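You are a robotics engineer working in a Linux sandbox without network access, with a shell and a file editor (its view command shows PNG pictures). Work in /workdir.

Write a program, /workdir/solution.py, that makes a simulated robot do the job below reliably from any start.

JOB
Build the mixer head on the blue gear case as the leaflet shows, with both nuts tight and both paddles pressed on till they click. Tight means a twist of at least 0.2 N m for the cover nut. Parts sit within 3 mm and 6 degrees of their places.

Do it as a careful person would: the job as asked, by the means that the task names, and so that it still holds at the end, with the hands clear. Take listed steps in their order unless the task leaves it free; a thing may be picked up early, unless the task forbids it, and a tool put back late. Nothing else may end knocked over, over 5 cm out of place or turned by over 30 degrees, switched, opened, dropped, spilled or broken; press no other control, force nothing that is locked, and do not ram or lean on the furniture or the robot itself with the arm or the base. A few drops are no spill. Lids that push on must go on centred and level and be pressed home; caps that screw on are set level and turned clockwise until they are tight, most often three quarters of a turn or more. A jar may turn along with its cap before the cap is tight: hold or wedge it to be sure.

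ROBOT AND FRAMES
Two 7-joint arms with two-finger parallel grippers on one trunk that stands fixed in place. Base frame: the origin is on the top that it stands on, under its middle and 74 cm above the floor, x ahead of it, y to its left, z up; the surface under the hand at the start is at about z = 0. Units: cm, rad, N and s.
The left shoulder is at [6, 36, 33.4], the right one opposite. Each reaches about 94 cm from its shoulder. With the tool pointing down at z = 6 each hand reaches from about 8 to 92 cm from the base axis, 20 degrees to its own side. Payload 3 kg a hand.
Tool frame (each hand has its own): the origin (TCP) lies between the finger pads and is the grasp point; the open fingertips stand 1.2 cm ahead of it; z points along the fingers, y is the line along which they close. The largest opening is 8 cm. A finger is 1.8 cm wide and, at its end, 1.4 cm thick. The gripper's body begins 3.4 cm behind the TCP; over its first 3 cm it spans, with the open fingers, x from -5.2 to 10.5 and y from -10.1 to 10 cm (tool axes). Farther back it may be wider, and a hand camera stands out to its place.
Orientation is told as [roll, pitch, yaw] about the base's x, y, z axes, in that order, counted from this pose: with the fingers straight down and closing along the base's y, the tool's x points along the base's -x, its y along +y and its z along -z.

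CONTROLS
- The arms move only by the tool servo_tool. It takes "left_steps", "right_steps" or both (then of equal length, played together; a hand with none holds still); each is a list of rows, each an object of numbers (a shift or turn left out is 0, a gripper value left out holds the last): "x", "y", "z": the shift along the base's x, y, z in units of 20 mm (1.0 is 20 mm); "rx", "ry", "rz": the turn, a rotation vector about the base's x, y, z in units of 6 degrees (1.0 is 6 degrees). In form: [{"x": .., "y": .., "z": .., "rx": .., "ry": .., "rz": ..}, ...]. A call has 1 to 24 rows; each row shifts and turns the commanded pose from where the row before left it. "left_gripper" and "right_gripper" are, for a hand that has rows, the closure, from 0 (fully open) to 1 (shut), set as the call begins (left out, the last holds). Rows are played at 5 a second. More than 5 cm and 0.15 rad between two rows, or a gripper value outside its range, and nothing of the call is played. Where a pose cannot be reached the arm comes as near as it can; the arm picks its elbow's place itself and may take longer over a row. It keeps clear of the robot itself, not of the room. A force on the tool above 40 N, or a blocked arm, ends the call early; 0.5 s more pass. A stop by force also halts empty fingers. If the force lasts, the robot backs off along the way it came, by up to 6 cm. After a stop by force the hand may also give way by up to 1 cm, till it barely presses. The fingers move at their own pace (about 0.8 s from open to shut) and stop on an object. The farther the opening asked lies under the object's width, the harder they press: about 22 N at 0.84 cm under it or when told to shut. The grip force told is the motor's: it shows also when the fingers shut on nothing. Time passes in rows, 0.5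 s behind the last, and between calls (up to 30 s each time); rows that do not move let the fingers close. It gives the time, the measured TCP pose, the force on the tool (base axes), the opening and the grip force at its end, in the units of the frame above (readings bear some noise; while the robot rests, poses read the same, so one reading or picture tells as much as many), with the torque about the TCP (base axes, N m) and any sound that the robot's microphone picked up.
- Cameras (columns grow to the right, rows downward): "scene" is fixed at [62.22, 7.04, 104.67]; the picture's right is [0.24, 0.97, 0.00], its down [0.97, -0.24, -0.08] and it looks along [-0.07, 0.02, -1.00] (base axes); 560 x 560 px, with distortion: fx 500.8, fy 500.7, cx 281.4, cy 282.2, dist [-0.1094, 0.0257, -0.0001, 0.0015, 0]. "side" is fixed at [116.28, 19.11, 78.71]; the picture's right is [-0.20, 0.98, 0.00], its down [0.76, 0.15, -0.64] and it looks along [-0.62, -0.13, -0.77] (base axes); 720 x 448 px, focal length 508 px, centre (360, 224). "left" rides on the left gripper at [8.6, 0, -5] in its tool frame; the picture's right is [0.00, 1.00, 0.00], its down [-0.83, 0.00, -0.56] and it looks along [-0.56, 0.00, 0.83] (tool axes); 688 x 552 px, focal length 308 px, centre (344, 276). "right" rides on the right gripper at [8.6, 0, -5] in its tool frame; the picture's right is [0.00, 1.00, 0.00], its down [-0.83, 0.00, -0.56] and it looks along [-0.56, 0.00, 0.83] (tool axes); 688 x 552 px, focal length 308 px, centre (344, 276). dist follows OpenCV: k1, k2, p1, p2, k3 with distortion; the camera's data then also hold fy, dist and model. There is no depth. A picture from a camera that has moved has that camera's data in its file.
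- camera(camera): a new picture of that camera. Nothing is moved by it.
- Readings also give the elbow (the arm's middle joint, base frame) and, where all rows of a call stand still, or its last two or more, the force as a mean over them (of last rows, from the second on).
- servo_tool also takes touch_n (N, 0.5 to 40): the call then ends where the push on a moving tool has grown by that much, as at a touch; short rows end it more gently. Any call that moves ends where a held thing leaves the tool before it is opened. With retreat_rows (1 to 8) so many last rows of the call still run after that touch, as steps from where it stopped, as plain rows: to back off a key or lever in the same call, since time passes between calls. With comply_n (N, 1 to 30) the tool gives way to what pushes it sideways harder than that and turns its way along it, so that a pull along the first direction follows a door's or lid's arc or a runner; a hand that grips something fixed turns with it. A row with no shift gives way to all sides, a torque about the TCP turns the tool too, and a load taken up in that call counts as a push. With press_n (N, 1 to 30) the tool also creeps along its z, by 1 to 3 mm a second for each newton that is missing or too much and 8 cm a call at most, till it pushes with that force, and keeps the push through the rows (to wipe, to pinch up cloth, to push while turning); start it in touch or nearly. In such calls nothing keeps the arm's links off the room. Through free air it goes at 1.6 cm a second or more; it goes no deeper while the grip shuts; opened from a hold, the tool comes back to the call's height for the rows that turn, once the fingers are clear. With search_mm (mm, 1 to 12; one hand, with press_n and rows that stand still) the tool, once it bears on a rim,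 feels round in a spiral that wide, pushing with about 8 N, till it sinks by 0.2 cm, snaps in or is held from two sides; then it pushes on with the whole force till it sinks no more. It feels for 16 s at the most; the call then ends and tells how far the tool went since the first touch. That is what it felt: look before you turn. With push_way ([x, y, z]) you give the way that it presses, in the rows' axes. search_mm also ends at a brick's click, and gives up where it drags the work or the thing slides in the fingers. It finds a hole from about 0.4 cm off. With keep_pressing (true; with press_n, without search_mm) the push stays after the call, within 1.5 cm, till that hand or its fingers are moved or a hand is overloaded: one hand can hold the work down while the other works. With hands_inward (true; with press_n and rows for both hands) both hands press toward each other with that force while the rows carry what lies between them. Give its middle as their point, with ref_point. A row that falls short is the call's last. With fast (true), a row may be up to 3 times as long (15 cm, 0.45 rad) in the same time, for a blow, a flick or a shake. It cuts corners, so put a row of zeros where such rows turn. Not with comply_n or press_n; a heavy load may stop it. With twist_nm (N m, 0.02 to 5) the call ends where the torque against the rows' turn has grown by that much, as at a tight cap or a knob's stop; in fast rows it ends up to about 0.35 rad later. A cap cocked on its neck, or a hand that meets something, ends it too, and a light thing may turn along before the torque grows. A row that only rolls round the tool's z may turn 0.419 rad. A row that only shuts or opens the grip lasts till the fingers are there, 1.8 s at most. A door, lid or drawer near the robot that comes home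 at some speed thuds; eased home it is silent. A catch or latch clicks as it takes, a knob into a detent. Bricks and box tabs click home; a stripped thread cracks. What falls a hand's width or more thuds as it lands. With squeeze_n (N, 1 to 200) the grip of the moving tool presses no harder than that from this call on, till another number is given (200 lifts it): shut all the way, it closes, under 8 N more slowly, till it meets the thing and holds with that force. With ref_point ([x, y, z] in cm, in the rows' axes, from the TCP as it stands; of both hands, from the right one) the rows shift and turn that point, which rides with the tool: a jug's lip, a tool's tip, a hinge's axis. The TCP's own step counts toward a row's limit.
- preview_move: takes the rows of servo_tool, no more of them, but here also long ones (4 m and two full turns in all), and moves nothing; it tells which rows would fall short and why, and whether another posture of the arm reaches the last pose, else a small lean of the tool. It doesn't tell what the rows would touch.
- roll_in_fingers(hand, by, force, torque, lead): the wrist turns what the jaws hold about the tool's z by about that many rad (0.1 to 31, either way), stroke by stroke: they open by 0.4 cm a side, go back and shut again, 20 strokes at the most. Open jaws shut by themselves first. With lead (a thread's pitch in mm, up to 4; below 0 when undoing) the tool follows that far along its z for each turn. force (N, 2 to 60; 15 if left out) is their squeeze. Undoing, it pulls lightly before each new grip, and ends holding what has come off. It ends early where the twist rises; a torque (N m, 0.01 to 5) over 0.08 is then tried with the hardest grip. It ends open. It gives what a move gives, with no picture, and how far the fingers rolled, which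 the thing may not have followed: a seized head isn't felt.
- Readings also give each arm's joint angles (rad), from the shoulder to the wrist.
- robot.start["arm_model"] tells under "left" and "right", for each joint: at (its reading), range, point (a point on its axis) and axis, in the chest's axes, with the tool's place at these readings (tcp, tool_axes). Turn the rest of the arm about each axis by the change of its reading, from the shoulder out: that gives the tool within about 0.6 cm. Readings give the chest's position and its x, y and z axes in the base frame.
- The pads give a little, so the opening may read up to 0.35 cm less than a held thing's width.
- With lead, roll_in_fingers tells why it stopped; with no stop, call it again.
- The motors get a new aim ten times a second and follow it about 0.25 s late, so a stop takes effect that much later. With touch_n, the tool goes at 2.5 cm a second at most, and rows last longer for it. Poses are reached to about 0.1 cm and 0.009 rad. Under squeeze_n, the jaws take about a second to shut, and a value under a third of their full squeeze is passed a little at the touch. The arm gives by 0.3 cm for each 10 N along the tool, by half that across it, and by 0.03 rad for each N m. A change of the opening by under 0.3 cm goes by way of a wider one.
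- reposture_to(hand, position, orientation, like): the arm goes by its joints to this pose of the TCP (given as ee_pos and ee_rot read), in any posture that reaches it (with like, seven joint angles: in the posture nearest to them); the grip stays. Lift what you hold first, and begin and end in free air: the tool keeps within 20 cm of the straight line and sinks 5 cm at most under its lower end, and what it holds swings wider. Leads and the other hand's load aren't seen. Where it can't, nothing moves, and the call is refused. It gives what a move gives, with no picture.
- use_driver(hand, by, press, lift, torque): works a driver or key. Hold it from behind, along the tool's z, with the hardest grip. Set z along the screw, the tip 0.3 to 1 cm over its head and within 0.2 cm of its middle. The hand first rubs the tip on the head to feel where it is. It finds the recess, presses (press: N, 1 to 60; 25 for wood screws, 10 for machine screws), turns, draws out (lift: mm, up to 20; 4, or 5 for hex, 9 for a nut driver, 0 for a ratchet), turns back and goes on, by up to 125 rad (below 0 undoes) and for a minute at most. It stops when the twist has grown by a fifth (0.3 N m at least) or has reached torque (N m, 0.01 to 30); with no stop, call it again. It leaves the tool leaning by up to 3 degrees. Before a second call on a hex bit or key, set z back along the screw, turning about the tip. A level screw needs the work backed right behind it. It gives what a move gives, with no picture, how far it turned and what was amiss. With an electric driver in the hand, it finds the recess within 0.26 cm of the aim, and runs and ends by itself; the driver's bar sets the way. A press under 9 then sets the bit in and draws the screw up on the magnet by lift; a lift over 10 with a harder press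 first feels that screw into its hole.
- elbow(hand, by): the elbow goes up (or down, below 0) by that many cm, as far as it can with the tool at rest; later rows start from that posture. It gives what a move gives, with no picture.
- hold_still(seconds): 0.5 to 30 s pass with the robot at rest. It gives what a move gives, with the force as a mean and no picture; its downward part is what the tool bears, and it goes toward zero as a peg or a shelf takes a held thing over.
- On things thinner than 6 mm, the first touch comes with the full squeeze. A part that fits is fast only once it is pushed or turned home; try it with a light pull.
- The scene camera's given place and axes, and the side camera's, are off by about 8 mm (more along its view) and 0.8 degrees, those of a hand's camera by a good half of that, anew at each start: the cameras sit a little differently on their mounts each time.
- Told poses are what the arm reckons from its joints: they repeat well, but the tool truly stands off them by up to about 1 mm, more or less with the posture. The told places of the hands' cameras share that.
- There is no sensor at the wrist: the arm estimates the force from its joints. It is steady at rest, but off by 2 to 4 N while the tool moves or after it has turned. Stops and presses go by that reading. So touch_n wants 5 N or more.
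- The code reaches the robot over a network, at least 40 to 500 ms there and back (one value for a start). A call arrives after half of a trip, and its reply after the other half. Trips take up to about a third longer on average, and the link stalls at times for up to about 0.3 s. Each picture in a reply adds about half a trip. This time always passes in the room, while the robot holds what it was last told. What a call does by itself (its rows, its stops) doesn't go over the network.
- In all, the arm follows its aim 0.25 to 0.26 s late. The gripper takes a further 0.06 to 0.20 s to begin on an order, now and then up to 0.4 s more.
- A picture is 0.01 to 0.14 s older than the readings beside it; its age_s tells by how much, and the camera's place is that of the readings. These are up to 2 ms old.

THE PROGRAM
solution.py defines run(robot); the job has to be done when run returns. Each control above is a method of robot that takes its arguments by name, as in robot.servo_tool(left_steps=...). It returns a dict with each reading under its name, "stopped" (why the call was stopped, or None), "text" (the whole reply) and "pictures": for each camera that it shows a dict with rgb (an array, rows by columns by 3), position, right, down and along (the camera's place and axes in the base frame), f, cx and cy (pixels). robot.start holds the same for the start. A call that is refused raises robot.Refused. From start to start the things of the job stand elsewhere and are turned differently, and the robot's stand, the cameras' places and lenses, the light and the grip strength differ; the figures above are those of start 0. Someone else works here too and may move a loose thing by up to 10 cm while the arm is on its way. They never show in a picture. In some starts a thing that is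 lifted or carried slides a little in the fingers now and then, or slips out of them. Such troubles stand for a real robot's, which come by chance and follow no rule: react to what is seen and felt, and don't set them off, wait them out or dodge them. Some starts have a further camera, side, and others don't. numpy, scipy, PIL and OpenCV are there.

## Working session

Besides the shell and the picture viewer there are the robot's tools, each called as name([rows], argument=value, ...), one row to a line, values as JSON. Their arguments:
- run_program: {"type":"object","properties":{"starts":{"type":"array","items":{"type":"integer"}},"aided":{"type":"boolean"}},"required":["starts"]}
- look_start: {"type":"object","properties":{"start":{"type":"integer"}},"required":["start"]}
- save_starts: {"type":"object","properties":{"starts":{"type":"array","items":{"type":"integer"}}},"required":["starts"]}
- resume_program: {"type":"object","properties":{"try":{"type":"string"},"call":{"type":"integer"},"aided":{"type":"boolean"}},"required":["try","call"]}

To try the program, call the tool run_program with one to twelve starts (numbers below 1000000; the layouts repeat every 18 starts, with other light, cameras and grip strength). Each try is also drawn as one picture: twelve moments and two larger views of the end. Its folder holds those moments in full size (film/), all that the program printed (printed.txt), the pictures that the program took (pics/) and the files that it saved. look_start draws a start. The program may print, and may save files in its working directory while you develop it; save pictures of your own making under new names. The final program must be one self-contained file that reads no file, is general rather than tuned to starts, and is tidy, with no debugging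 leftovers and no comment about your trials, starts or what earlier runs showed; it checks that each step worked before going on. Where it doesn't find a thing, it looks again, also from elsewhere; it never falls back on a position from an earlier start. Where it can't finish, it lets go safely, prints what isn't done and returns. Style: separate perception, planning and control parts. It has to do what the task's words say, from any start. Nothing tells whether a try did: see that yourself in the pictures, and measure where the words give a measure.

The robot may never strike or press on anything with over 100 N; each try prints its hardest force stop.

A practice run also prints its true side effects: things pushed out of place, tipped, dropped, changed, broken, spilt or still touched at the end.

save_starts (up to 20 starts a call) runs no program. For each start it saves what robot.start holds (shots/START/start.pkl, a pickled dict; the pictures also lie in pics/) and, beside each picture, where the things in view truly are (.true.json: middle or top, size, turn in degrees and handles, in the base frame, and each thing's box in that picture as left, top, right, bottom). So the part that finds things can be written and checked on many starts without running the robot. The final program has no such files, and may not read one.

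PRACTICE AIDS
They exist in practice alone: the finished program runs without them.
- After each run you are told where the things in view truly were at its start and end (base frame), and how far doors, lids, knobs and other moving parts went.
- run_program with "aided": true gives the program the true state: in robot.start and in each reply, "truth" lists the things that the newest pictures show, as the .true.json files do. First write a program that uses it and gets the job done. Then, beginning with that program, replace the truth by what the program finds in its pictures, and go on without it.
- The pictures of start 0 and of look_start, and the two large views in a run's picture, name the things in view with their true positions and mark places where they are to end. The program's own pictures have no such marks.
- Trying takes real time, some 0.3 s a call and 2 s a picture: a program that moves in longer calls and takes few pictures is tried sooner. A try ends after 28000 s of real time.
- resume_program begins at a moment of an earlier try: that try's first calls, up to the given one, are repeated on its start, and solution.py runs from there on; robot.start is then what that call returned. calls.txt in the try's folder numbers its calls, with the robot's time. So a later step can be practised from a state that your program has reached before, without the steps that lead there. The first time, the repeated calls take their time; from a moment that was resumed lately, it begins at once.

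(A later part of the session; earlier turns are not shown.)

```bash
cd /workdir && cat src/40_finder.py src/45_track.py src/50_chain.py src/55_routes.py
```

```text
def colours_at(points, views, screens=()):
    """The hues and the lightness that the pictures show at the points."""
    samples = [np.zeros((1, 3))]
    for view in views:
        index = view.index(view.project(points[view.sees(points, screens)]))
        samples.append(np.column_stack([view.hues[index], view.lightness[index]]))
    return np.vstack(samples)


def colour_match(kind, colours):
    """From 0 to 1, how well each colour suits the kind, be it paled by glare or deepened by shade."""
    hues, lightness, expected = colours[..., :2], colours[..., 2], np.array(kind.hues)
    strength = np.clip(hues @ expected / (expected @ expected), 0.45, 1.6)
    off_hue = np.maximum(0, norm(hues - strength[..., None] * expected) - 0.08) / 0.15
    return 1 / (1 + off_hue ** 2 + (lightness - np.clip(lightness, *kind.lightness)) ** 2)


def likeness(kind, pose, views, screens=()):
    """From 0 to 1, how well edges and colour bear out a part of that kind at that pose."""
    flesh = apply(pose, kind.shape.flesh)
    in_sight = max([view.sees(flesh, screens).mean() for view in views], default=0)
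    colour = np.median(colours_at(flesh, views, screens), 0)
    return support(kind.shape, pose, views, screens) * colour_match(kind, colour) * min(1, in_sight / 0.5)


def best_views(views, point, screens, count=3):
    """Close views of the point from different sides."""
    around = point + grid((-1.5, 1.5), (-1.5, 1.5), (1, 3))
    merits = np.array([view.sees(around, screens).mean() ** 3 / norm(view.eye - point) for view in views])
    sights, chosen = unit([view.eye - point for view in views]), []
    while len(chosen) < count and merits.max() > 0.002:
        chosen.append(views[merits.argmax()])
        merits *= np.minimum(1, norm(sights - sights[merits.argmax()]) / 0.6) ** 0.5
    return chosen


def levels_near(point, things):
    """The heights of the surfaces round a point, on which something could lie."""
    probes = point * (1, 1, 0) + grid((-1.2, 0, 1.2), (-1.2, 0, 1.2), np.arange(0.05, 9, 0.1))
    solid = np.any([thing.distance(probes) < 0 for thing in things], 0)
    tops, counts = np.unique(np.max(((probes[:, 2] + 0.05) * solid).reshape(9, -1), 1), return_counts=True)
    return tops[counts >= min(3, counts.max())]


class Finder:
    """Finds parts within an area, in pictures of the hand cameras."""
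    CELL = 0.25
    SURE, LIKELY = 0.48, 0.38

    def __init__(self, views, area, known):
        self.views, self.known = views, list(known)
        self.corner = area.min(0) * (1, 1, 0) - (8, 8, 0)
        self.size = np.ceil(np.ptp(area, axis=0)[:2] + 16).astype(int)
        cells = self.cells(self.CELL, 0)
        self.inside = cKDTree(area[:, :2]).query(cells[..., :2], distance_upper_bound=3)[0] < 3
        self.inside &= np.all([thing.distance(cells + 2 * Z) > 0 for thing in known if thing.berth], 0)
        self.map = np.max([self.edge_map(height + 0.4) for height in np.unique(area[:, 2])], 0)

    def cells(self, width, height):
        xs, ys = (np.arange(width / 2, length, width) for length in self.size)
        return self.corner + grid(xs, ys, [height]).reshape(len(xs), len(ys), 3)

    def edge_map(self, height):
        """For each cell of the level plane at that height, how far the pictures agree that there are edges."""
        fine, coarse = self.cells(self.CELL, height), self.cells(1, height).reshape(-1, 3)
        sums, weights = np.zeros((2, *fine.shape[:2]))
        for view in self.views:
            distances = norm(coarse - view.eye)
            weight = (view.sees(coarse, self.known) * (distances < 48) / distances ** 2).reshape(self.size)
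            if weight.any():
                weight = cv2.resize(weight, fine.shape[1::-1], interpolation=cv2.INTER_NEAREST)
                edges = cv2.dilate(view.busy, np.ones((3, 3)))[view.index(view.project(fine))]
                sums += weight * np.log(cv2.GaussianBlur(edges, (0, 0), 1.2) + 0.03)
                weights += weight
        return (np.exp(sums / (weights + 1e-12)) * (weights > 0)).astype(np.float32)

    def drawing(self, shape, pose, corner, size, width):
        """The shape's edges from above, as an image like the map."""
        image = np.zeros(size, np.float32)
        points = apply(pose, shape.visible_edges(apply(inverse(pose), pose[:3, 3] + (1, 1, 500)), self.CELL)[0])
        for cell in ((points - corner) / self.CELL).astype(int):
            cv2.circle(image, cell[1::-1].tolist(), round(width / 2 / self.CELL), 1, -1)
        return image

    def peaks(self, image, least):
        """The points at which the image is highest, and their cells, best first."""
        tops = (image >= cv2.dilate(image, np.ones((7, 7)))) & (image > least) & self.inside
        cells = np.argwhere(tops)[np.argsort(-image[tops])]
        return [(self.corner + np.append((cell + 0.5) * self.CELL, 0), tuple(cell)) for cell in cells]

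    def fit(self, kind, poses, radius, views):
        """The likeness of the best fit near these poses, and the part there."""
        pose, score = best_match(kind.shape, poses, radius, 0.25, views, self.known)
        if score < 0.5:
            return 0.0, None
        loose = 0.3 if tilt_of(pose) > 0.1 else 0.02
        doubts = [0.3, 0.3, 0.05 + loose, loose / 4, loose / 4, 0.15 if kind.period or loose > 0.1 else 0]
        pose = refine(kind.shape, pose, views, doubts, (4, 3, 2, 1.5), self.known)
        part = Part(kind.shape, pose, kind=kind)
        return (0.0, None) if self.clashes(part) else (likeness(kind, pose, views, self.known), part)

    def find_large(self, kind):
        yaws, side = np.arange(0, kind.period + 0.01, 0.12), int(2 * kind.shape.span / self.CELL) // 2 * 2 + 9
        patterns = [self.drawing(kind.shape, upright(0, 0, 0, yaw), -side * self.CELL / 2, (side, side), 0.5) for yaw in yaws]
        matches = np.array([cv2.filter2D(self.map, -1, (p - p.mean() / 2) / p.sum()) for p in patterns])
        fits = [(0.0, None)]
        for point, cell in self.peaks(matches.max(0), 0.2)[:6]:
            yaw, views = yaws[matches[(..., *cell)].argmax()], best_views(self.views, point, self.known)
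            poses = [upright(*point[:2], level, yaw + turn) for turn in ((-0.1, 0, 0.1) if kind.period else (0,))
                     for level in levels_near(point, self.known)]
            fits.append(self.fit(kind, poses, 0.75, views))
        return max(fits, key=lambda fit: fit[0])

    def fit_small(self, kinds, point, tumbled):
        levels = levels_near(point, self.known)
        views, fits = best_views(self.views, point + levels.max() * Z, self.known), [(0.0, None)]
        colours = colours_at(point + grid(*[np.linspace(-1.2, 1.2, 7)] * 2, levels + 0.6), views, self.known)
        for kind in [kind for kind in dict.fromkeys(kinds) if np.mean(colour_match(kind, colours) > 0.8) > 0.06]:
            for tilt in kind.tumbles if tumbled else (0,):
                lying = 0 < tilt < np.pi
                yaws = np.arange(0, TURN if lying else kind.period - 0.01 if kind.period else 0.01,
                                 0.2 if lying or kind.period > 1 else 0.1)
                poses = [resting(kind.shape, point + level * Z, tilt, yaw) for yaw in yaws for level in levels]
                fits.append(self.fit(kind, poses, 1 + kind.shape.span * (0.4 if lying else 0.2), views))
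        return max(fits, key=lambda fit: fit[0])

    def clashes(self, part):
        flesh = apply(part.pose, part.shape.flesh)
        return any(np.mean(thing.distance(flesh) < 0.1) > 0.25 for thing in self.known)

    def spots(self):
        """Places with edges, those first that no known thing accounts for."""
        explained = np.max([self.drawing(thing.shape, thing.pose, self.corner, self.map.shape, 1.5) for thing in self.known], 0)
        unexplained = cv2.GaussianBlur(self.map * (1 - 0.6 * explained), (0, 0), 0.75 / self.CELL)
        return [point for point, _ in self.peaks(unexplained, 0.22)[:60]]

    def find(self, kinds):
        """As many parts of these kinds as there are to be seen. A kind is listed once for each part that is sought."""
        wanted, found, doubtful = list(kinds), [], []

        def offer(score, part, least):
            if part is not None and part.kind in wanted and not self.clashes(part):
                if score < least:
                    doubtful.append((score, part))
                    return
                part.pose = settled(part, self.known)
                wanted.remove(part.kind)
                found.append(part)
                self.known.append(part)

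        for kind in [kind for kind in wanted if kind.shape.span > 6]:
            offer(*self.find_large(kind), self.LIKELY)
        spots = self.spots()
        for batch, tumbled in itertools.product((spots[:len(kinds) + 3], spots[len(kinds) + 3:]), (False, True)):
            for point in batch:
                small = [kind for kind in wanted if kind.shape.span < 6]
                taken = any(thing.shape.span < 6 and norm((thing.middle - point)[:2]) < 1.7 for thing in self.known)
                if small and not taken:
                    offer(*self.fit_small(small, point, tumbled), self.SURE)
        for score, part in sorted(doubtful, key=lambda fit: -fit[0]):
            offer(score, part, self.LIKELY)
        return found


def locate(part, views, screens, radius):
    """The pose of a part that rests about where it was last seen, and its likeness there."""
    kind, lying = part.kind, np.sin(tilt_of(part.pose)) > 0.04
    loose = 0.1 * (lying and len(views) > 1)
    across = unit(np.cross(part.pose[:3, 2], Z))
    poses = [moved(part.pose, rise * Z, turn * Z + tilt * across, part.middle) for turn, tilt, rise in
             grid(either_way(0.2 * bool(kind.period or lying), 0.1), either_way(loose, 0.05), either_way(2 * loose, 0.1))]
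    pose, _ = best_match(part.shape, poses, radius, max(0.08, radius / 10), views, screens)
    doubts = [0.3, 0.3, loose, loose / 3, loose / 3, 0.15 * (len(poses) > 1)]
    pose = refine(part.shape, pose, views, doubts, (4, 3, 2, 1.5, 1.5), screens)
    return pose, likeness(kind, pose, views, screens)


def settled(part, things):
    """The pose of a part that was seen about upright, set level on the surface under it."""
    levels = levels_near(part.middle, things)
    level = levels[np.abs(levels - part.pose[2, 3]).argmin()]
    if tilt_of(part.pose) > 0.06 or abs(level - part.pose[2, 3]) > 0.4:
        return part.pose
    return resting(part.shape, np.append(part.middle[:2], level), 0, yaw_of(part.pose))


def pose_in_hand(load, view, screens):
    """The pose in the tool frame of a part that is still held as it was gripped, and its support in the picture."""
    spin = 0.06 * bool(load.kind.period)
    poses = [view.tool @ load.pose @ upright(0, 0, 0, turn) for turn in either_way(spin, 0.03)]
    shifts = grid(either_way(0.12, 0.04), either_way(0.21, 0.03), [0]) @ view.tool[:3, :3].T
    pose, _ = search(load.shape, poses, shifts, [view], 0, screens)
    pose = refine(load.shape, pose, [view], [0.1, 0.1, 0, 0.01, 0, spin], (3, 2, 1.5, 1.5), screens, view.tool)
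    return inverse(view.tool) @ pose, support(load.shape, pose, [view], screens)


def pose_after_slide(load, view):
    """The pose in the tool frame of a part that may have slid and turned between the fingers, and its support."""
    droops = either_way(0.16 * (load.kind is SEALING_RING), 0.02)
    poses = [view.tool @ make_pose(axes=rotation(turn)) @ load.pose for turn in grid(droops, either_way(0.36, 0.04), [0])]
    shifts = grid(either_way(0.9, 0.06), either_way(0.1, 0.1), either_way(0.9, 0.06) + 0.3) @ view.tool[:3, :3].T
    pose, _ = search(load.shape, poses, shifts, [view], 0.05)
    pose = refine(load.shape, pose, [view], [0.3, 0.1, 0.3, 0.03, 0.1, 0.08 * bool(load.kind.period)], frame=view.tool)
    return inverse(view.tool) @ pose, support(load.shape, pose, [view])


def displacement(things, view, screens):
    """How far the things, taken as one, seem shifted in the picture. The arm's reckoning is off by that much."""
    def placer(thing):
        return lambda shift: inverse(view.pose) @ moved(thing.pose, shift)

    terms = [(view, thing.shape, placer(thing), [other for other in (*things, *screens) if other is not thing])
             for thing in things]
    return adjust(terms, [0.08, 0.08, 0.04], (4, 3, 2, 1.5, 1.5))


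def on_seat(kind, seat, views, screens):
    """The pose of a part that has been put on its seat, however far down it got, and its support there."""
    tilts = either_way(0.06 * (kind.shape.span > 6), 0.02)
    turns = grid(tilts, tilts, either_way(0.2 * (bool(kind.period) and len(tilts) == 1), 0.05))
    shifts = grid([0], [0], np.arange(-0.06, kind.entry + 0.2, 0.06))
    pose, _ = search(kind.shape, [moved(seat, turn=turn) for turn in turns], shifts, views, 0.04, screens)
    doubts = [0.03, 0.03, 0.2, 0.01, 0.01, 0.1 * bool(kind.period)]
    pose = refine(kind.shape, pose, views, doubts, (3, 2, 1.5, 1.5), screens)
    return pose, support(kind.shape, pose, views, screens)


# ======================================================================================================================
# Planning
# ======================================================================================================================

TOOL_DOWN = np.diag([-1.0, 1.0, -1.0])


def tool_pose(place):
    """The tool's pose at a place (x, y, z, lean about x, lean about y, yaw)."""
    place = np.asarray(place, float)
    return make_pose(place[..., :3], rotation(place[..., 3:] * (1, 1, 0)) @ rotation(place[..., 3:] * Z) @ TOOL_DOWN)


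class Chain:
    """The kinematics of one arm. Every method takes a stack of postures or poses."""

    def __init__(self, model, chest):
        self.rest, self.limits = np.array(model["at"]), np.array(model["range"]).T
        self.points = apply(chest, model["point"])
        self.axes = unit(model["axis"]) @ chest[:3, :3].T
        self.tool = chest @ make_pose(model["tcp"], Rotation.from_matrix(np.array(model["tool_axes"]).T).as_matrix())
        self.crosses = np.array([np.cross(np.eye(3), axis) for axis in self.axes])
        self.shoulder = self.points[0]
        self.side = np.sign(self.shoulder[1])
        to_middle = (self.limits[:, 6].mean() - self.rest[6]) * np.sign(self.axes[6, 2])
        self.middle_yaw = yaw_of(self.tool[:3, :3] @ TOOL_DOWN) - self.bearing(self.tool[:3, 3]) + to_middle
        self.links, self.balls = self.fill_links()

    def fill_links(self):
        """Balls that fill the upper arm, elbow, forearm and wrist at rest, and the joint that carries each."""
        shoulder, _, top, elbow, wrist, _, _ = self.points
        back = self.axes[4] * np.sign(self.axes[4] @ (elbow - wrist))
        inward = -self.side * self.axes[5]
        filling = [(2, shoulder + t * unit(top - shoulder), 6.5) for t in (22, 28)]
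        filling += [(2, elbow + t * self.axes[3], 6.5) for t in (-6, 0, 6)]
        filling += [(4, wrist + t * back + s * inward, radius) for t, s, radius in (
            (34, 0, 6.2), (28, 0, 6.2), (22, 1, 6), (16, 6, 4.5), (11, 8.5, 4), (6, 8.5, 4.6),
            (0, 8, 5.5), (0, 4, 5.5), (0, -0.5, 5.5))]
        return np.array([f[0] for f in filling]), np.array([[*f[1], f[2]] for f in filling])

    def bearing(self, points):
        return np.arctan2(points[..., 1] - self.shoulder[1], points[..., 0] - self.shoulder[0])

    def swing(self, places):
        """How far the tool is turned from where the last joint is in the middle of its range."""
        return places[..., 5] - self.bearing(places) - self.middle_yaw

    def place_of(self, poses):
        """Undoes tool_pose, with the yaw counted as the last joint has to turn."""
        axes = poses[..., :3, :3] @ TOOL_DOWN
        lean = unit(np.cross(Z, axes[..., 2])) * np.arccos(np.clip(axes[..., 2:, 2], -1, 1))
        level = rotation(-lean) @ axes
        middle = self.bearing(poses[..., :3, 3]) + self.middle_yaw
        lean[..., 2] = middle + wrap(np.arctan2(level[..., 1, 0], level[..., 0, 0]) - middle)
        return np.concatenate([poses[..., :3, 3], lean], -1)

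    def motions(self, postures):
        """How each link has moved from rest."""
        angles = (postures - self.rest)[..., None, None]
        turns = np.eye(3) + np.sin(angles) * self.crosses + (1 - np.cos(angles)) * (self.crosses @ self.crosses)
        motions = make_pose(self.points - (turns @ self.points[..., None])[..., 0], turns)
        for joint in range(1, 7):
            motions[..., joint, :, :] = motions[..., joint - 1, :, :] @ motions[..., joint, :, :]
        return motions

    def link_centres(self, postures):
        motions = self.motions(postures)[..., self.links, :3, :]
        return (motions[..., :3] @ self.balls[:, :3, None])[..., 0] + motions[..., 3]

    def step(self, postures, goals):
        """The postures that bring the tool nearer to the goals with the least change, and how far off it was."""
        motions = self.motions(postures)
        tools = motions[:, -1] @ self.tool
        axes = (motions[..., :3, :3] @ self.axes[..., None])[..., 0]
        points = (motions[..., :3, :3] @ self.points[..., None])[..., 0] + motions[..., :3, 3]
        slopes = np.concatenate([np.cross(axes, tools[:, None, :3, 3] - points), 30 * axes], -1)
        errors = np.hstack([goals[:, :3, 3] - tools[:, :3, 3],
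                            30 * rotation_vector(goals[:, :3, :3] @ tools[:, :3, :3].transpose(0, 2, 1))])
        change = (slopes @ np.linalg.solve(slopes.transpose(0, 2, 1) @ slopes + np.eye(6), errors[..., None]))[..., 0]
        return np.clip(postures + change, self.limits[0] + 0.03, self.limits[1] - 0.03), norm(errors)

    def follow(self, postures, paths):
        """The postures along each path of tool poses, and whether the arm keeps to it."""
        postures = np.broadcast_to(postures, (len(paths), 7))
        passed, kept = [], np.ones(len(paths), bool)
        for goals in paths.transpose(1, 0, 2, 3):
            for _ in range(4):
                postures, off = self.step(postures, goals)
            kept &= off < 0.1
            passed.append(postures)
        return np.stack(passed, 1), kept


AMPLE_ROOM = 3.0
ARM_BERTH = 1.0


def room_beside(centres, radii, things):
    """How far each ball stays from the things, as far as that matters."""
    radii = np.broadcast_to(radii, centres.shape[:-1])
    room = np.full(radii.shape, AMPLE_ROOM)
    squares = np.einsum("...i,...i", centres, centres)
    for thing in things:
        middle, span = thing.middle, thing.shape.span + thing.berth + AMPLE_ROOM
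        near = squares - 2 * centres @ middle + middle @ middle < (span + radii) ** 2
        if near.any():
            room[near] = np.minimum(room[near], thing.distance(centres[near]) - radii[near] - thing.berth)
    return room


def room_for(centres, radii, things):
    """How far each ball stays from the things and from the table."""
    return np.minimum(room_beside(centres, radii, things), centres[..., 2] - radii)


def room_for_balls(poses, filling, things):
    return room_for(apply(poses, filling[:, :3]), filling[:, 3], things)


def hand_balls(opening, load=None):
    """Balls that fill the hand and what it holds."""
    held = [] if load is None else [np.insert(apply(load.pose, load.shape.skin), 3, 0.05, 1)]
    return np.vstack([finger_balls(opening), HAND_BALLS, *held])


def effort(steps):
    """A length for steps between places that counts turning too."""
    return norm(steps * (1, 1, 1, 20, 20, 12))


def resampled(corners, count):
    lengths = np.concatenate([[0], np.cumsum(effort(np.diff(corners, axis=0)) + 1e-9)])
    return np.column_stack([np.interp(np.linspace(0, lengths[-1], count), lengths, column) for column in corners.T])


def usual_postures(chain, places):
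    """The postures at these places with the elbow up, and whether the arm reaches them."""
    bearings = chain.bearing(places)
    starts = np.zeros((len(places), 6))
    starts[:, :3] = chain.shoulder + 50 * heading(bearings) - 8 * Z
    starts[:, 5] = bearings + chain.middle_yaw
    guesses = np.tile([0, 0, 0, 2.3, 0, 0.85, chain.limits[:, 6].mean()], (len(places), 1))
    guesses[:, 0] = bearings * np.sign(chain.axes[0, 2])
    postures, reached = chain.follow(guesses, tool_pose(np.linspace(starts, places, 8, axis=1)))
    return postures[:, -1], reached


def awkwardness(chain, places, filling, things):
    """A cost for how cramped and strained hand and arm are at each place; infinite where they can't be there."""
    centres, radii = apply(tool_pose(places), filling[:, :3]), filling[:, 3]
    beside = room_beside(centres, radii, things)
    room = np.minimum(beside, centres[..., 2] - radii)
    costs = 6 * np.mean(np.maximum(0, 1.5 - beside[:, radii < 1]) ** 2, 1) + np.maximum(0, 2.5 - room[:, radii >= 1].min(1)) ** 2
    costs[np.any(room < np.minimum(0.2 * radii, 0.4), 1)] = np.inf
    free = np.isfinite(costs)
    if free.any():
        postures, reached = usual_postures(chain, places[free])
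        for_arm = room_for(chain.link_centres(postures), chain.balls[:, 3] + ARM_BERTH, things).min(1)
        leeway = np.minimum(postures - chain.limits[0], chain.limits[1] - postures) / (1, 1, 1, 0.5, 1, 1, 2)
        strain = np.sum(np.maximum(0, 0.3 - leeway) ** 2, 1) * 60 + np.maximum(0, 1.1 - postures[:, 3]) ** 2 * 25
        costs[free] += np.where(reached & (for_arm > 0), strain + np.maximum(0, 1.5 - for_arm) ** 2, np.inf)
    return costs


def plain_routes(start, goal):
    """Routes by two corners: straight, level before they climb, or up, across and down."""
    routes = [[start, start, goal, goal]]
    for height in (0, 4, 7, 9.5, 12, 15, 20, 26, 33, 42):
        routes.append([start, *[np.r_[end[:2], max(end[2], height), end[3:]] for end in (start, goal)], goal])
    for before in (9, 12, 16, 22, 30):
        share = max(0, 1 - before / max(norm(goal[:2] - start[:2]), 1))
        middle = start[:2] + share * (goal[:2] - start[:2])
        routes.append([start, np.r_[middle, start[2], goal[3:]], np.r_[middle, goal[2:]], goal])
    return np.array(routes)


def roundabout_routes(start, goal, dice, count=120):
    shares = np.sort(dice.choice([0, 0, 0.3, 0.7, 1, 1], (count, 2, 2)), 1).repeat(3, 2)
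    corners = start + shares * (goal - start)
    corners[..., :2] += dice.normal(0, 1, (count, 2, 2)) * dice.choice([0, 6, 14], (count, 2, 1))
    corners[..., 2] += dice.exponential(8, (count, 2))
    return np.array([[start, *pair, goal] for pair in corners])


def find_routes(chain, posture, start, goal, filling, things, onward=()):
    """Yields the clear routes to a place from which the arm can go on through the `onward` ones, short and low first."""
    dice = np.random.default_rng(0)
    at_ends = room_for_balls(tool_pose([start, goal]), filling, things).min(0)
    for attempt in range(4):
        routes = roundabout_routes(start, goal, dice) if attempt else plain_routes(start, goal)
        paths = np.array([resampled(route, 60) for route in routes])
        room = room_for_balls(tool_pose(paths), filling, things)
        clear = np.all(room > np.minimum(at_ends - 0.1, 0.9), (1, 2))
        if not clear.any():
            continue
        routes, paths, room = routes[clear], paths[clear], room[clear]
        tail = np.tile(resampled(np.array([goal, goal, *onward]), 6), (len(paths), 1, 1))
        postures, kept = chain.follow(posture, tool_pose(np.concatenate([paths, tail], 1)))
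        for_arm = room_for(chain.link_centres(postures), chain.balls[:, 3] + ARM_BERTH, things)
        kept &= np.all(for_arm > np.minimum(for_arm[:, :1] - 0.1, 0), (1, 2))
        costs = effort(np.diff(routes, axis=1)).sum(1) + 3 * paths[..., 2].mean(1) - 2 * room.min(2).mean(1)
        yield from routes[kept][np.argsort(costs[kept])][:3]


def viewing_place(point, distance, yaw, angle=0.45):
    """The place of the upright tool whose camera has the point that far off, at that angle from straight down."""
    sight = CAMERA + distance * np.array([-np.sin(angle), 0, np.cos(angle)])
    return np.r_[point - rotation(yaw * Z) @ TOOL_DOWN @ sight, 0, 0, yaw]


def in_good_view(pose, points, things):
    """Which points the camera sees well with the tool at that pose."""
    x, y, z = (apply(inverse(pose), points) - CAMERA).T
    seen = (x < 0.03 * z) & (x > -1.05 * z) & (np.abs(y) < 0.85 * np.hypot(x, z)) & (x * x + y * y + z * z < 42 ** 2)
    for thing in things:
        seen[seen] = ~thing.hides(points[seen], apply(pose, CAMERA))
    return seen


def plan_survey(chain, start, points, wanted, things, most):
    """Places from which to see each of the points as often as wanted."""
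    places = grid(np.arange(5, 90, 9), np.arange(-54, 55, 9), (20, 28), [0], [0], (-2.3, -0.8, 0.8, 2.3))
    places = places[cKDTree(points[:, :2]).query(places[:, :2])[0] < 12]
    places[:, 5] += chain.bearing(places) + chain.middle_yaw
    places = places[awkwardness(chain, places, hand_balls(FULL_OPENING), things) < 0.3]
    seen = np.array([in_good_view(pose, points, things) for pose in tool_pose(places)]).reshape(-1, len(points))
    wanted, chosen, ordered = wanted.copy(), [], [start]
    while len(places) and len(chosen) < most:
        gains = seen @ np.maximum(wanted, 0)
        for place in chosen:
            gains[norm(apply(tool_pose(places), [CAMERA])[:, 0] - apply(tool_pose(place), CAMERA)) < 10] = 0
        if gains.max() < 0.015 * len(points):
            break
        chosen.append(places[gains.argmax()])
        wanted -= seen[gains.argmax()]
    while chosen:
        ordered.append(chosen.pop(effort(np.array(chosen) - ordered[-1]).argmin()))
    return ordered[1:]
```

```bash
cd /workdir && cat src/70_control.py src/80_bench.py
```

```text
# ======================================================================================================================
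# Control
# ======================================================================================================================

class Setback(Exception):
    """A step didn't work out. It may if it is tried anew."""


class NoWay(Setback):
    """The arm found no route and has stayed in free air."""


class Link:
    """The robot, with its newest readings and the sounds that it has heard."""

    def __init__(self, robot):
        self.robot = robot
        self.readings = dict(robot.start)
        self.sounds = []

    def call(self, control, **arguments):
        try:
            reply = getattr(self.robot, control)(**arguments)
        except self.robot.Refused as refusal:
            raise Setback(f"{control} was refused: {refusal}") from refusal
        self.readings.update(reply)
        if "heard" in reply:
            self.sounds.append(str(reply["heard"]))
        return reply

    def view(self, camera):
        return View(self.call("camera", camera=camera)["pictures"][camera])


class Arm:
    """One arm with its gripper and camera. `aim` is the pose that the rows sent so far have commanded."""
    MOST_ROWS = 24

    def __init__(self, link, name):
        self.link, self.name = link, name
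        chest = make_pose(link.readings["chest position"], np.transpose(link.readings["chest axes"]))
        self.chain = Chain(link.readings["arm_model"][name], chest)
        self.aim = self.pose
        self.camera_shift = apply(self.pose, CAMERA) - link.view(name).eye
        self.mount = None
        self.load = None

    def read(self, name):
        return np.array(self.link.readings[f"{self.name}_{name}"], float)

    @property
    def pose(self):
        return make_pose(self.read("ee_pos"), Rotation.from_euler("xyz", self.read("ee_rot")).as_matrix() @ TOOL_DOWN)

    @property
    def place(self):
        return self.chain.place_of(self.aim)

    @property
    def opening(self):
        return float(self.read("gripper_width"))

    @property
    def holds(self):
        return self.load is not None and self.opening > self.load.grip.width - 0.4

    def look(self):
        """A picture of the hand's camera, whose told place is shifted to agree with the tool's."""
        view = self.link.view(self.name)
        view.told, view.tool = moved(view.told, self.camera_shift), self.pose
        view.pose = view.told if self.mount is None else view.told @ self.mount
        view.screens = [Thing(fingers(round(self.opening, 1)), self.pose)]
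        return view

    def rows(self, poses):
        steps = [np.concatenate(difference(a, b)) for a, b in zip([self.aim, *poses], poses)]
        units = np.repeat([2, np.radians(6)], 3)
        return {f"{self.name}_steps": [dict(zip(("x", "y", "z", "rx", "ry", "rz"), (s / units).tolist())) for s in steps]}

    def play(self, poses, opening=None, **options):
        """Goes through the poses, one a row. Tells whether it was stopped by the touch or twist that was asked for."""
        if opening is not None:
            options[f"{self.name}_gripper"] = float(np.clip(1 - opening / FULL_OPENING, 0, 1))
        for batch in np.array_split(np.array(poses), -(-len(poses) // self.MOST_ROWS)):
            reply = self.link.call("servo_tool", **self.rows(batch), **options)
            stop = reply["stopped"] or ("a pose was out of reach" if "out of reach" in reply["text"] else "")
            if "row's line" in stop:
                row = norm((batch - self.pose)[:, :3, 3]).argmin()
                way = unit(difference([self.aim, *batch][row], batch[row])[0])
                self.aim = moved(batch[row], way * (way @ difference(batch[row], self.pose)[0]))
            else:
                self.aim = self.pose if stop else batch[-1]
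            if "asked" in stop:
                return True
            if stop:
                raise Setback(f"the {self.name} arm didn't get through ({stop})")
        return False

    def eased(self, corners, stride, turn=0.14):
        """Poses along the legs between places, with a soft start and stop on each."""
        poses = []
        for a, b in zip(corners, corners[1:]):
            strides = max(norm(b[:3] - a[:3]) / stride, (norm(b[3:5] - a[3:5]) + abs(b[5] - a[5])) / turn)
            if strides > 1e-6:
                paces = np.r_[0.3, 0.7, np.ones(int(strides) - 1), 0.7, 0.3] if strides > 1 else np.ones(2)
                poses.extend(tool_pose(a + np.outer(np.cumsum(paces) / paces.sum(), b - a)))
        return poses or [self.aim]

    def follow(self, corners, stride=4.5, **options):
        """Goes through free air by way of these places."""
        self.play(self.eased([self.place, *corners], stride), **options)
        self.aim = moved(self.aim, *[0.25 * off for off in difference(self.aim, self.pose)])

    def go(self, pose, **options):
        self.follow([self.chain.place_of(pose)], **options)

    def in_reach(self, corners):
        """Asks the robot itself whether it can go by way of these places."""
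        legs = zip([self.place, *corners], corners)
        places = np.vstack([np.linspace(a, b, min(5, int(effort(b - a) / 12) + 2))[1:] for a, b in legs])
        return "fall short" not in self.link.call("preview_move", **self.rows(tool_pose(places)))["text"]

    def reposture(self):
        """Brings the elbow back to its usual place."""
        postures, _ = usual_postures(self.chain, self.place[None])
        self.link.call("reposture_to", hand=self.name, position=self.read("ee_pos").tolist(),
                       orientation=self.read("ee_rot").tolist(), like=postures[0].tolist())
        self.aim = self.pose

    def route_to(self, goal, things, opening, onward=()):
        filling = hand_balls(self.opening, self.load)
        if opening is not None:
            filling = np.vstack([filling, finger_balls(opening)])
        routes = find_routes(self.chain, self.read("joint angles"), self.place, goal, filling, things, onward)
        return next((route[1:] for route in routes if self.in_reach([*route[1:], *onward])), None)

    def travel(self, goal, things, onward=(), opening=None):
        """Goes round the things to a place, in a posture from which it can go on through the `onward` places."""
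        stride = 4.5 if self.load is None else 3.0
        route = self.route_to(goal, things, opening, onward)
        if route is None:
            bearing = (self.chain.bearing(self.place) + self.chain.bearing(goal)) / 2
            open_air = np.r_[self.chain.shoulder + 50 * heading(np.clip(bearing, -0.8, 0.8)) + 6 * Z, 0, 0,
                             bearing + self.chain.middle_yaw]
            detour = self.route_to(open_air, things, None)
            if detour is not None:
                self.follow(detour, stride)
                self.reposture()
                route = self.route_to(goal, things, opening, onward)
        if route is None:
            raise NoWay(f"the {self.name} arm finds no way to {np.round(goal[:3])}")
        self.follow(route, stride, opening=opening)

    def set_fingers(self, opening):
        self.play([self.aim], opening)
        for _ in range(3):
            before = self.opening
            if abs(before - opening) < 0.15 or self.read("grip_force") > 10:
                break
            self.play([self.aim] * 2)
            if abs(self.opening - before) < 0.03:
                break

    def feel(self, shift, force, stride=0.25):
        """Moves till the push has grown by `force`, or by the whole shift. Tells whether it touched."""
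        count = int(norm(shift) / stride) + 1
        return self.play([moved(self.aim, shift * (i + 1) / count) for i in range(count)], touch_n=force)

    def wriggle(self, radius, twist, depth):
        """Bears down and circles ever wider, twisting to and fro, to let a part find its way in."""
        centre = self.aim
        about = centre[:3, 3] if self.load is None else (centre @ self.load.pose)[:3, 3]
        circling = [moved(centre, radius * min(1, 0.3 + i / 12) * heading(i * TURN / 8) - depth * Z,
                          twist * np.sin(i * TURN / 5) * Z, about) for i in range(17)]
        self.play([moved(centre, -depth * Z), *circling, moved(centre, -depth * Z)])


# ======================================================================================================================
# The job
# ======================================================================================================================

class Bench:
    """The arms and what is known of the things round them. One arm works at a time; the other waits at its side."""

    def __init__(self, robot):
        self.link = Link(robot)
        self.arms = [Arm(self.link, name) for name in ("left", "right")]
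        self.working = None
        self.fixtures = [Thing(TRUNK, make_pose(), 0.2)]
        self.fixtures += [Thing(ARM_STAND, upright(*arm.chain.shoulder[:2]), 0.2) for arm in self.arms]
        self.case = self.leaflet = None
        self.parts = []

    @property
    def able(self):
        return [arm for arm in self.arms if arm.mount is not None]

    def things(self, *but):
        return [thing for thing in (*self.fixtures, self.case, self.leaflet, *self.parts) if thing and thing not in but]

    @staticmethod
    def waiting_place(arm, swing=0.6):
        bearing = swing * arm.chain.side
        return np.r_[arm.chain.shoulder + 42 * heading(bearing) + 9 * Z, 0, 0, bearing + arm.chain.middle_yaw]

    def use(self, arm):
        """Sends the other arm aside, or both if none is given."""
        if self.working not in (arm, None):
            self.working.travel(self.waiting_place(self.working), self.things())
            self.working.reposture()
        self.working = arm

    def overview(self, camera):
        """A picture from a fixed camera, with the arms blanked out."""
        view = self.link.view(camera)
        for arm in self.arms:
            view.cover(arm.chain.link_centres(arm.read("joint angles")), arm.chain.balls[:, 3] + 2)
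            view.cover(apply(arm.pose, HAND_BALLS[:, :3]), HAND_BALLS[:, 3] + 3)
        return view

    def find_landmarks(self):
        """Lifts the arms out of the picture and finds the case and the leaflet roughly."""
        cameras = [camera for camera in ("scene", "side") if camera in self.link.robot.start["pictures"]]
        for swing, camera in itertools.product((0.6, 1.0), cameras):
            for arm in self.arms:
                aside = self.waiting_place(arm, swing)
                arm.follow([np.r_[arm.place[:2], aside[2], arm.place[3:]], aside], opening=FULL_OPENING)
            view = self.overview(camera)
            middle = find_blue(view)
            leaflet = None if middle is None else find_leaflet(view, middle)
            if leaflet is not None:
                self.case, self.leaflet = Thing(PLATED_CASE, make_pose(middle), 3), Thing(LEAFLET, leaflet, 4)
                return view
        raise Setback("the gear case and the leaflet weren't found")

    def measure_case(self, arm):
        """Circles the case, to learn where it stands and how the hand's camera sits. Gives the pictures."""
        self.use(arm)
        middle, views = apply(self.case.pose, CASE.middle), []
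        for distance, turn, angle in ((27, 0, 0.45), (16, -2.3, 0.5), (14, -0.8, 0.55), (20, 0.8, 0.3), (15, 2.3, 0.55)):
            yaw = arm.chain.bearing(middle) + arm.chain.middle_yaw + turn
            places = np.array([viewing_place(middle, distance + more, yaw, angle) for more in (0, 2, 4, 8)])
            for place in places[awkwardness(arm.chain, places, hand_balls(FULL_OPENING), self.things()) < 0.3][:1]:
                arm.travel(place, self.things(), opening=FULL_OPENING)
                views.append(arm.look())
                found = find_case(middle, views[-1]) if self.case.berth else None
                if found is not None:
                    self.case = Thing(PLATED_CASE, upright(*found[:2, 3], 0, yaw_of(found)))
                    middle = apply(self.case.pose, CASE.middle)
        if self.case.berth or len(views) < 3:
            raise Setback(f"the {arm.name} camera got no good look at the gear case")
        mount, case = calibrate(views, self.case.pose, [0.6, 0.6, 0.9, 0.01, 0.01, 0.01], [2, 2, 0.05])
        for view in views:
            view.pose = view.told @ mount
        note("calibrated", arm.name, len(views), mount[:3, 3], case[:2, 3], round(support(CASE, case, views), 2))
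        if support(CASE, case, views) < 0.45:
            raise Setback(f"the {arm.name} camera's pictures of the gear case don't agree")
        arm.mount, self.case.pose = mount, case
        return views

    def look_at_case(self, arm, *newcomers):
        """A picture of the hand's camera, set true by the case and the fitted parts, and how far off it was."""
        view = arm.look()
        fitted = [Thing(CASE, self.case.pose), *[part for part in self.parts if part.fitted and part not in newcomers]]
        off = displacement(fitted, view, [*newcomers, *[part for part in self.parts if not part.fitted]])
        view.pose, view.tool = moved(view.pose, -off), moved(view.tool, -off)
        return view, off

    def work_area(self, spacing):
        """Points of the table top round the case."""
        points = grid(np.arange(-52, 52, spacing), np.arange(-34, 34, spacing), [0.5])
        points = points @ self.leaflet.pose[:3, :3].T + self.case.pose[:3, 3]
        free = np.all([thing.distance(points) > 0.5 for thing in (*self.fixtures, self.leaflet)], 0)
        return points[free & (points[:, 0] > -4) & (points[:, 0] < 102)]

    def survey(self, arm, points, views, most):
        """Takes pictures until each point is in two of them, as far as this arm gets. Gives the new ones."""
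        self.use(arm)
        screens, new = [*self.fixtures, self.case, self.leaflet], []
        wanted = np.full(len(points), 2) - sum(in_good_view(view.tool, points, screens) for view in views)
        for place in plan_survey(arm.chain, arm.place, points, wanted, screens, most):
            with suppress(Setback):
                arm.travel(place, self.things(), opening=FULL_OPENING)
                new.append(arm.look())
        return new

    def place_leaflet(self, overview):
        """Finds the leaflet more closely, now that the case shows how the fixed camera truly sits."""
        mount, _ = calibrate([overview], self.case.pose, [0.8, 0.8, 1.5] + [0.014] * 3, [0] * 3)
        overview.pose = overview.told @ mount
        leaflet = find_leaflet(overview, self.case.pose[:3, 3])
        if leaflet is not None:
            self.leaflet = Thing(LEAFLET, leaflet, 1.5)

    def get_to_know(self):
        """Finds the case, the leaflet and the parts. An arm whose camera can't be set true takes no further part."""
        overview, views = self.find_landmarks(), []
        for arm in sorted(self.arms, key=lambda arm: -self.leaflet.distance(arm.chain.shoulder)):
            with suppress(Setback):
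                views += self.measure_case(arm)
                if self.able == [arm]:
                    self.place_leaflet(overview)
                points = self.work_area(4)
                nearer = np.argmin([norm(points - other.chain.shoulder) for other in self.arms], 0)
                views += self.survey(arm, points[nearer == self.arms.index(arm)], views, 8)
        if not self.able:
            raise Setback("neither hand's camera got a good look at the gear case")
        self.parts = Finder(views, self.work_area(2), self.things()).find([PADDLE_HOLDER, *self.missing()])
        note("found", len(self.parts), "missing", [kind.name for kind in self.missing()])

    def missing(self):
        """The kinds of the parts whose places aren't known, once for each such part."""
        known = [part.kind for part in self.parts] + [arm.load.kind for arm in self.arms if arm.load]
        return [kind for kind in STEPS for _ in kind.seats[known.count(kind):]]

    def search_for_missing(self, near=None, radius=14):
        """Looks round a point, or else all over the bench, for the parts whose places aren't known."""
        points, views = self.work_area(2), []
        points[norm(points[:, :2] - self.case.pose[:2, 3]) < 6.5, 2] = levels_near(self.case.middle, self.things()).min()
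        points = points if near is None else points[norm(points[:, :2] - near[:2]) < radius]
        for arm in sorted(self.able, key=lambda arm: arm is not self.working):
            if self.missing() and len(points):
                views += self.survey(arm, points[::3], views, 8)
                self.parts += Finder(views, points, self.things()).find(self.missing())
        note("searched", near, "missing", [kind.name for kind in self.missing()], self.parts[-1].middle, round(tilt_of(self.parts[-1].pose), 2))
```

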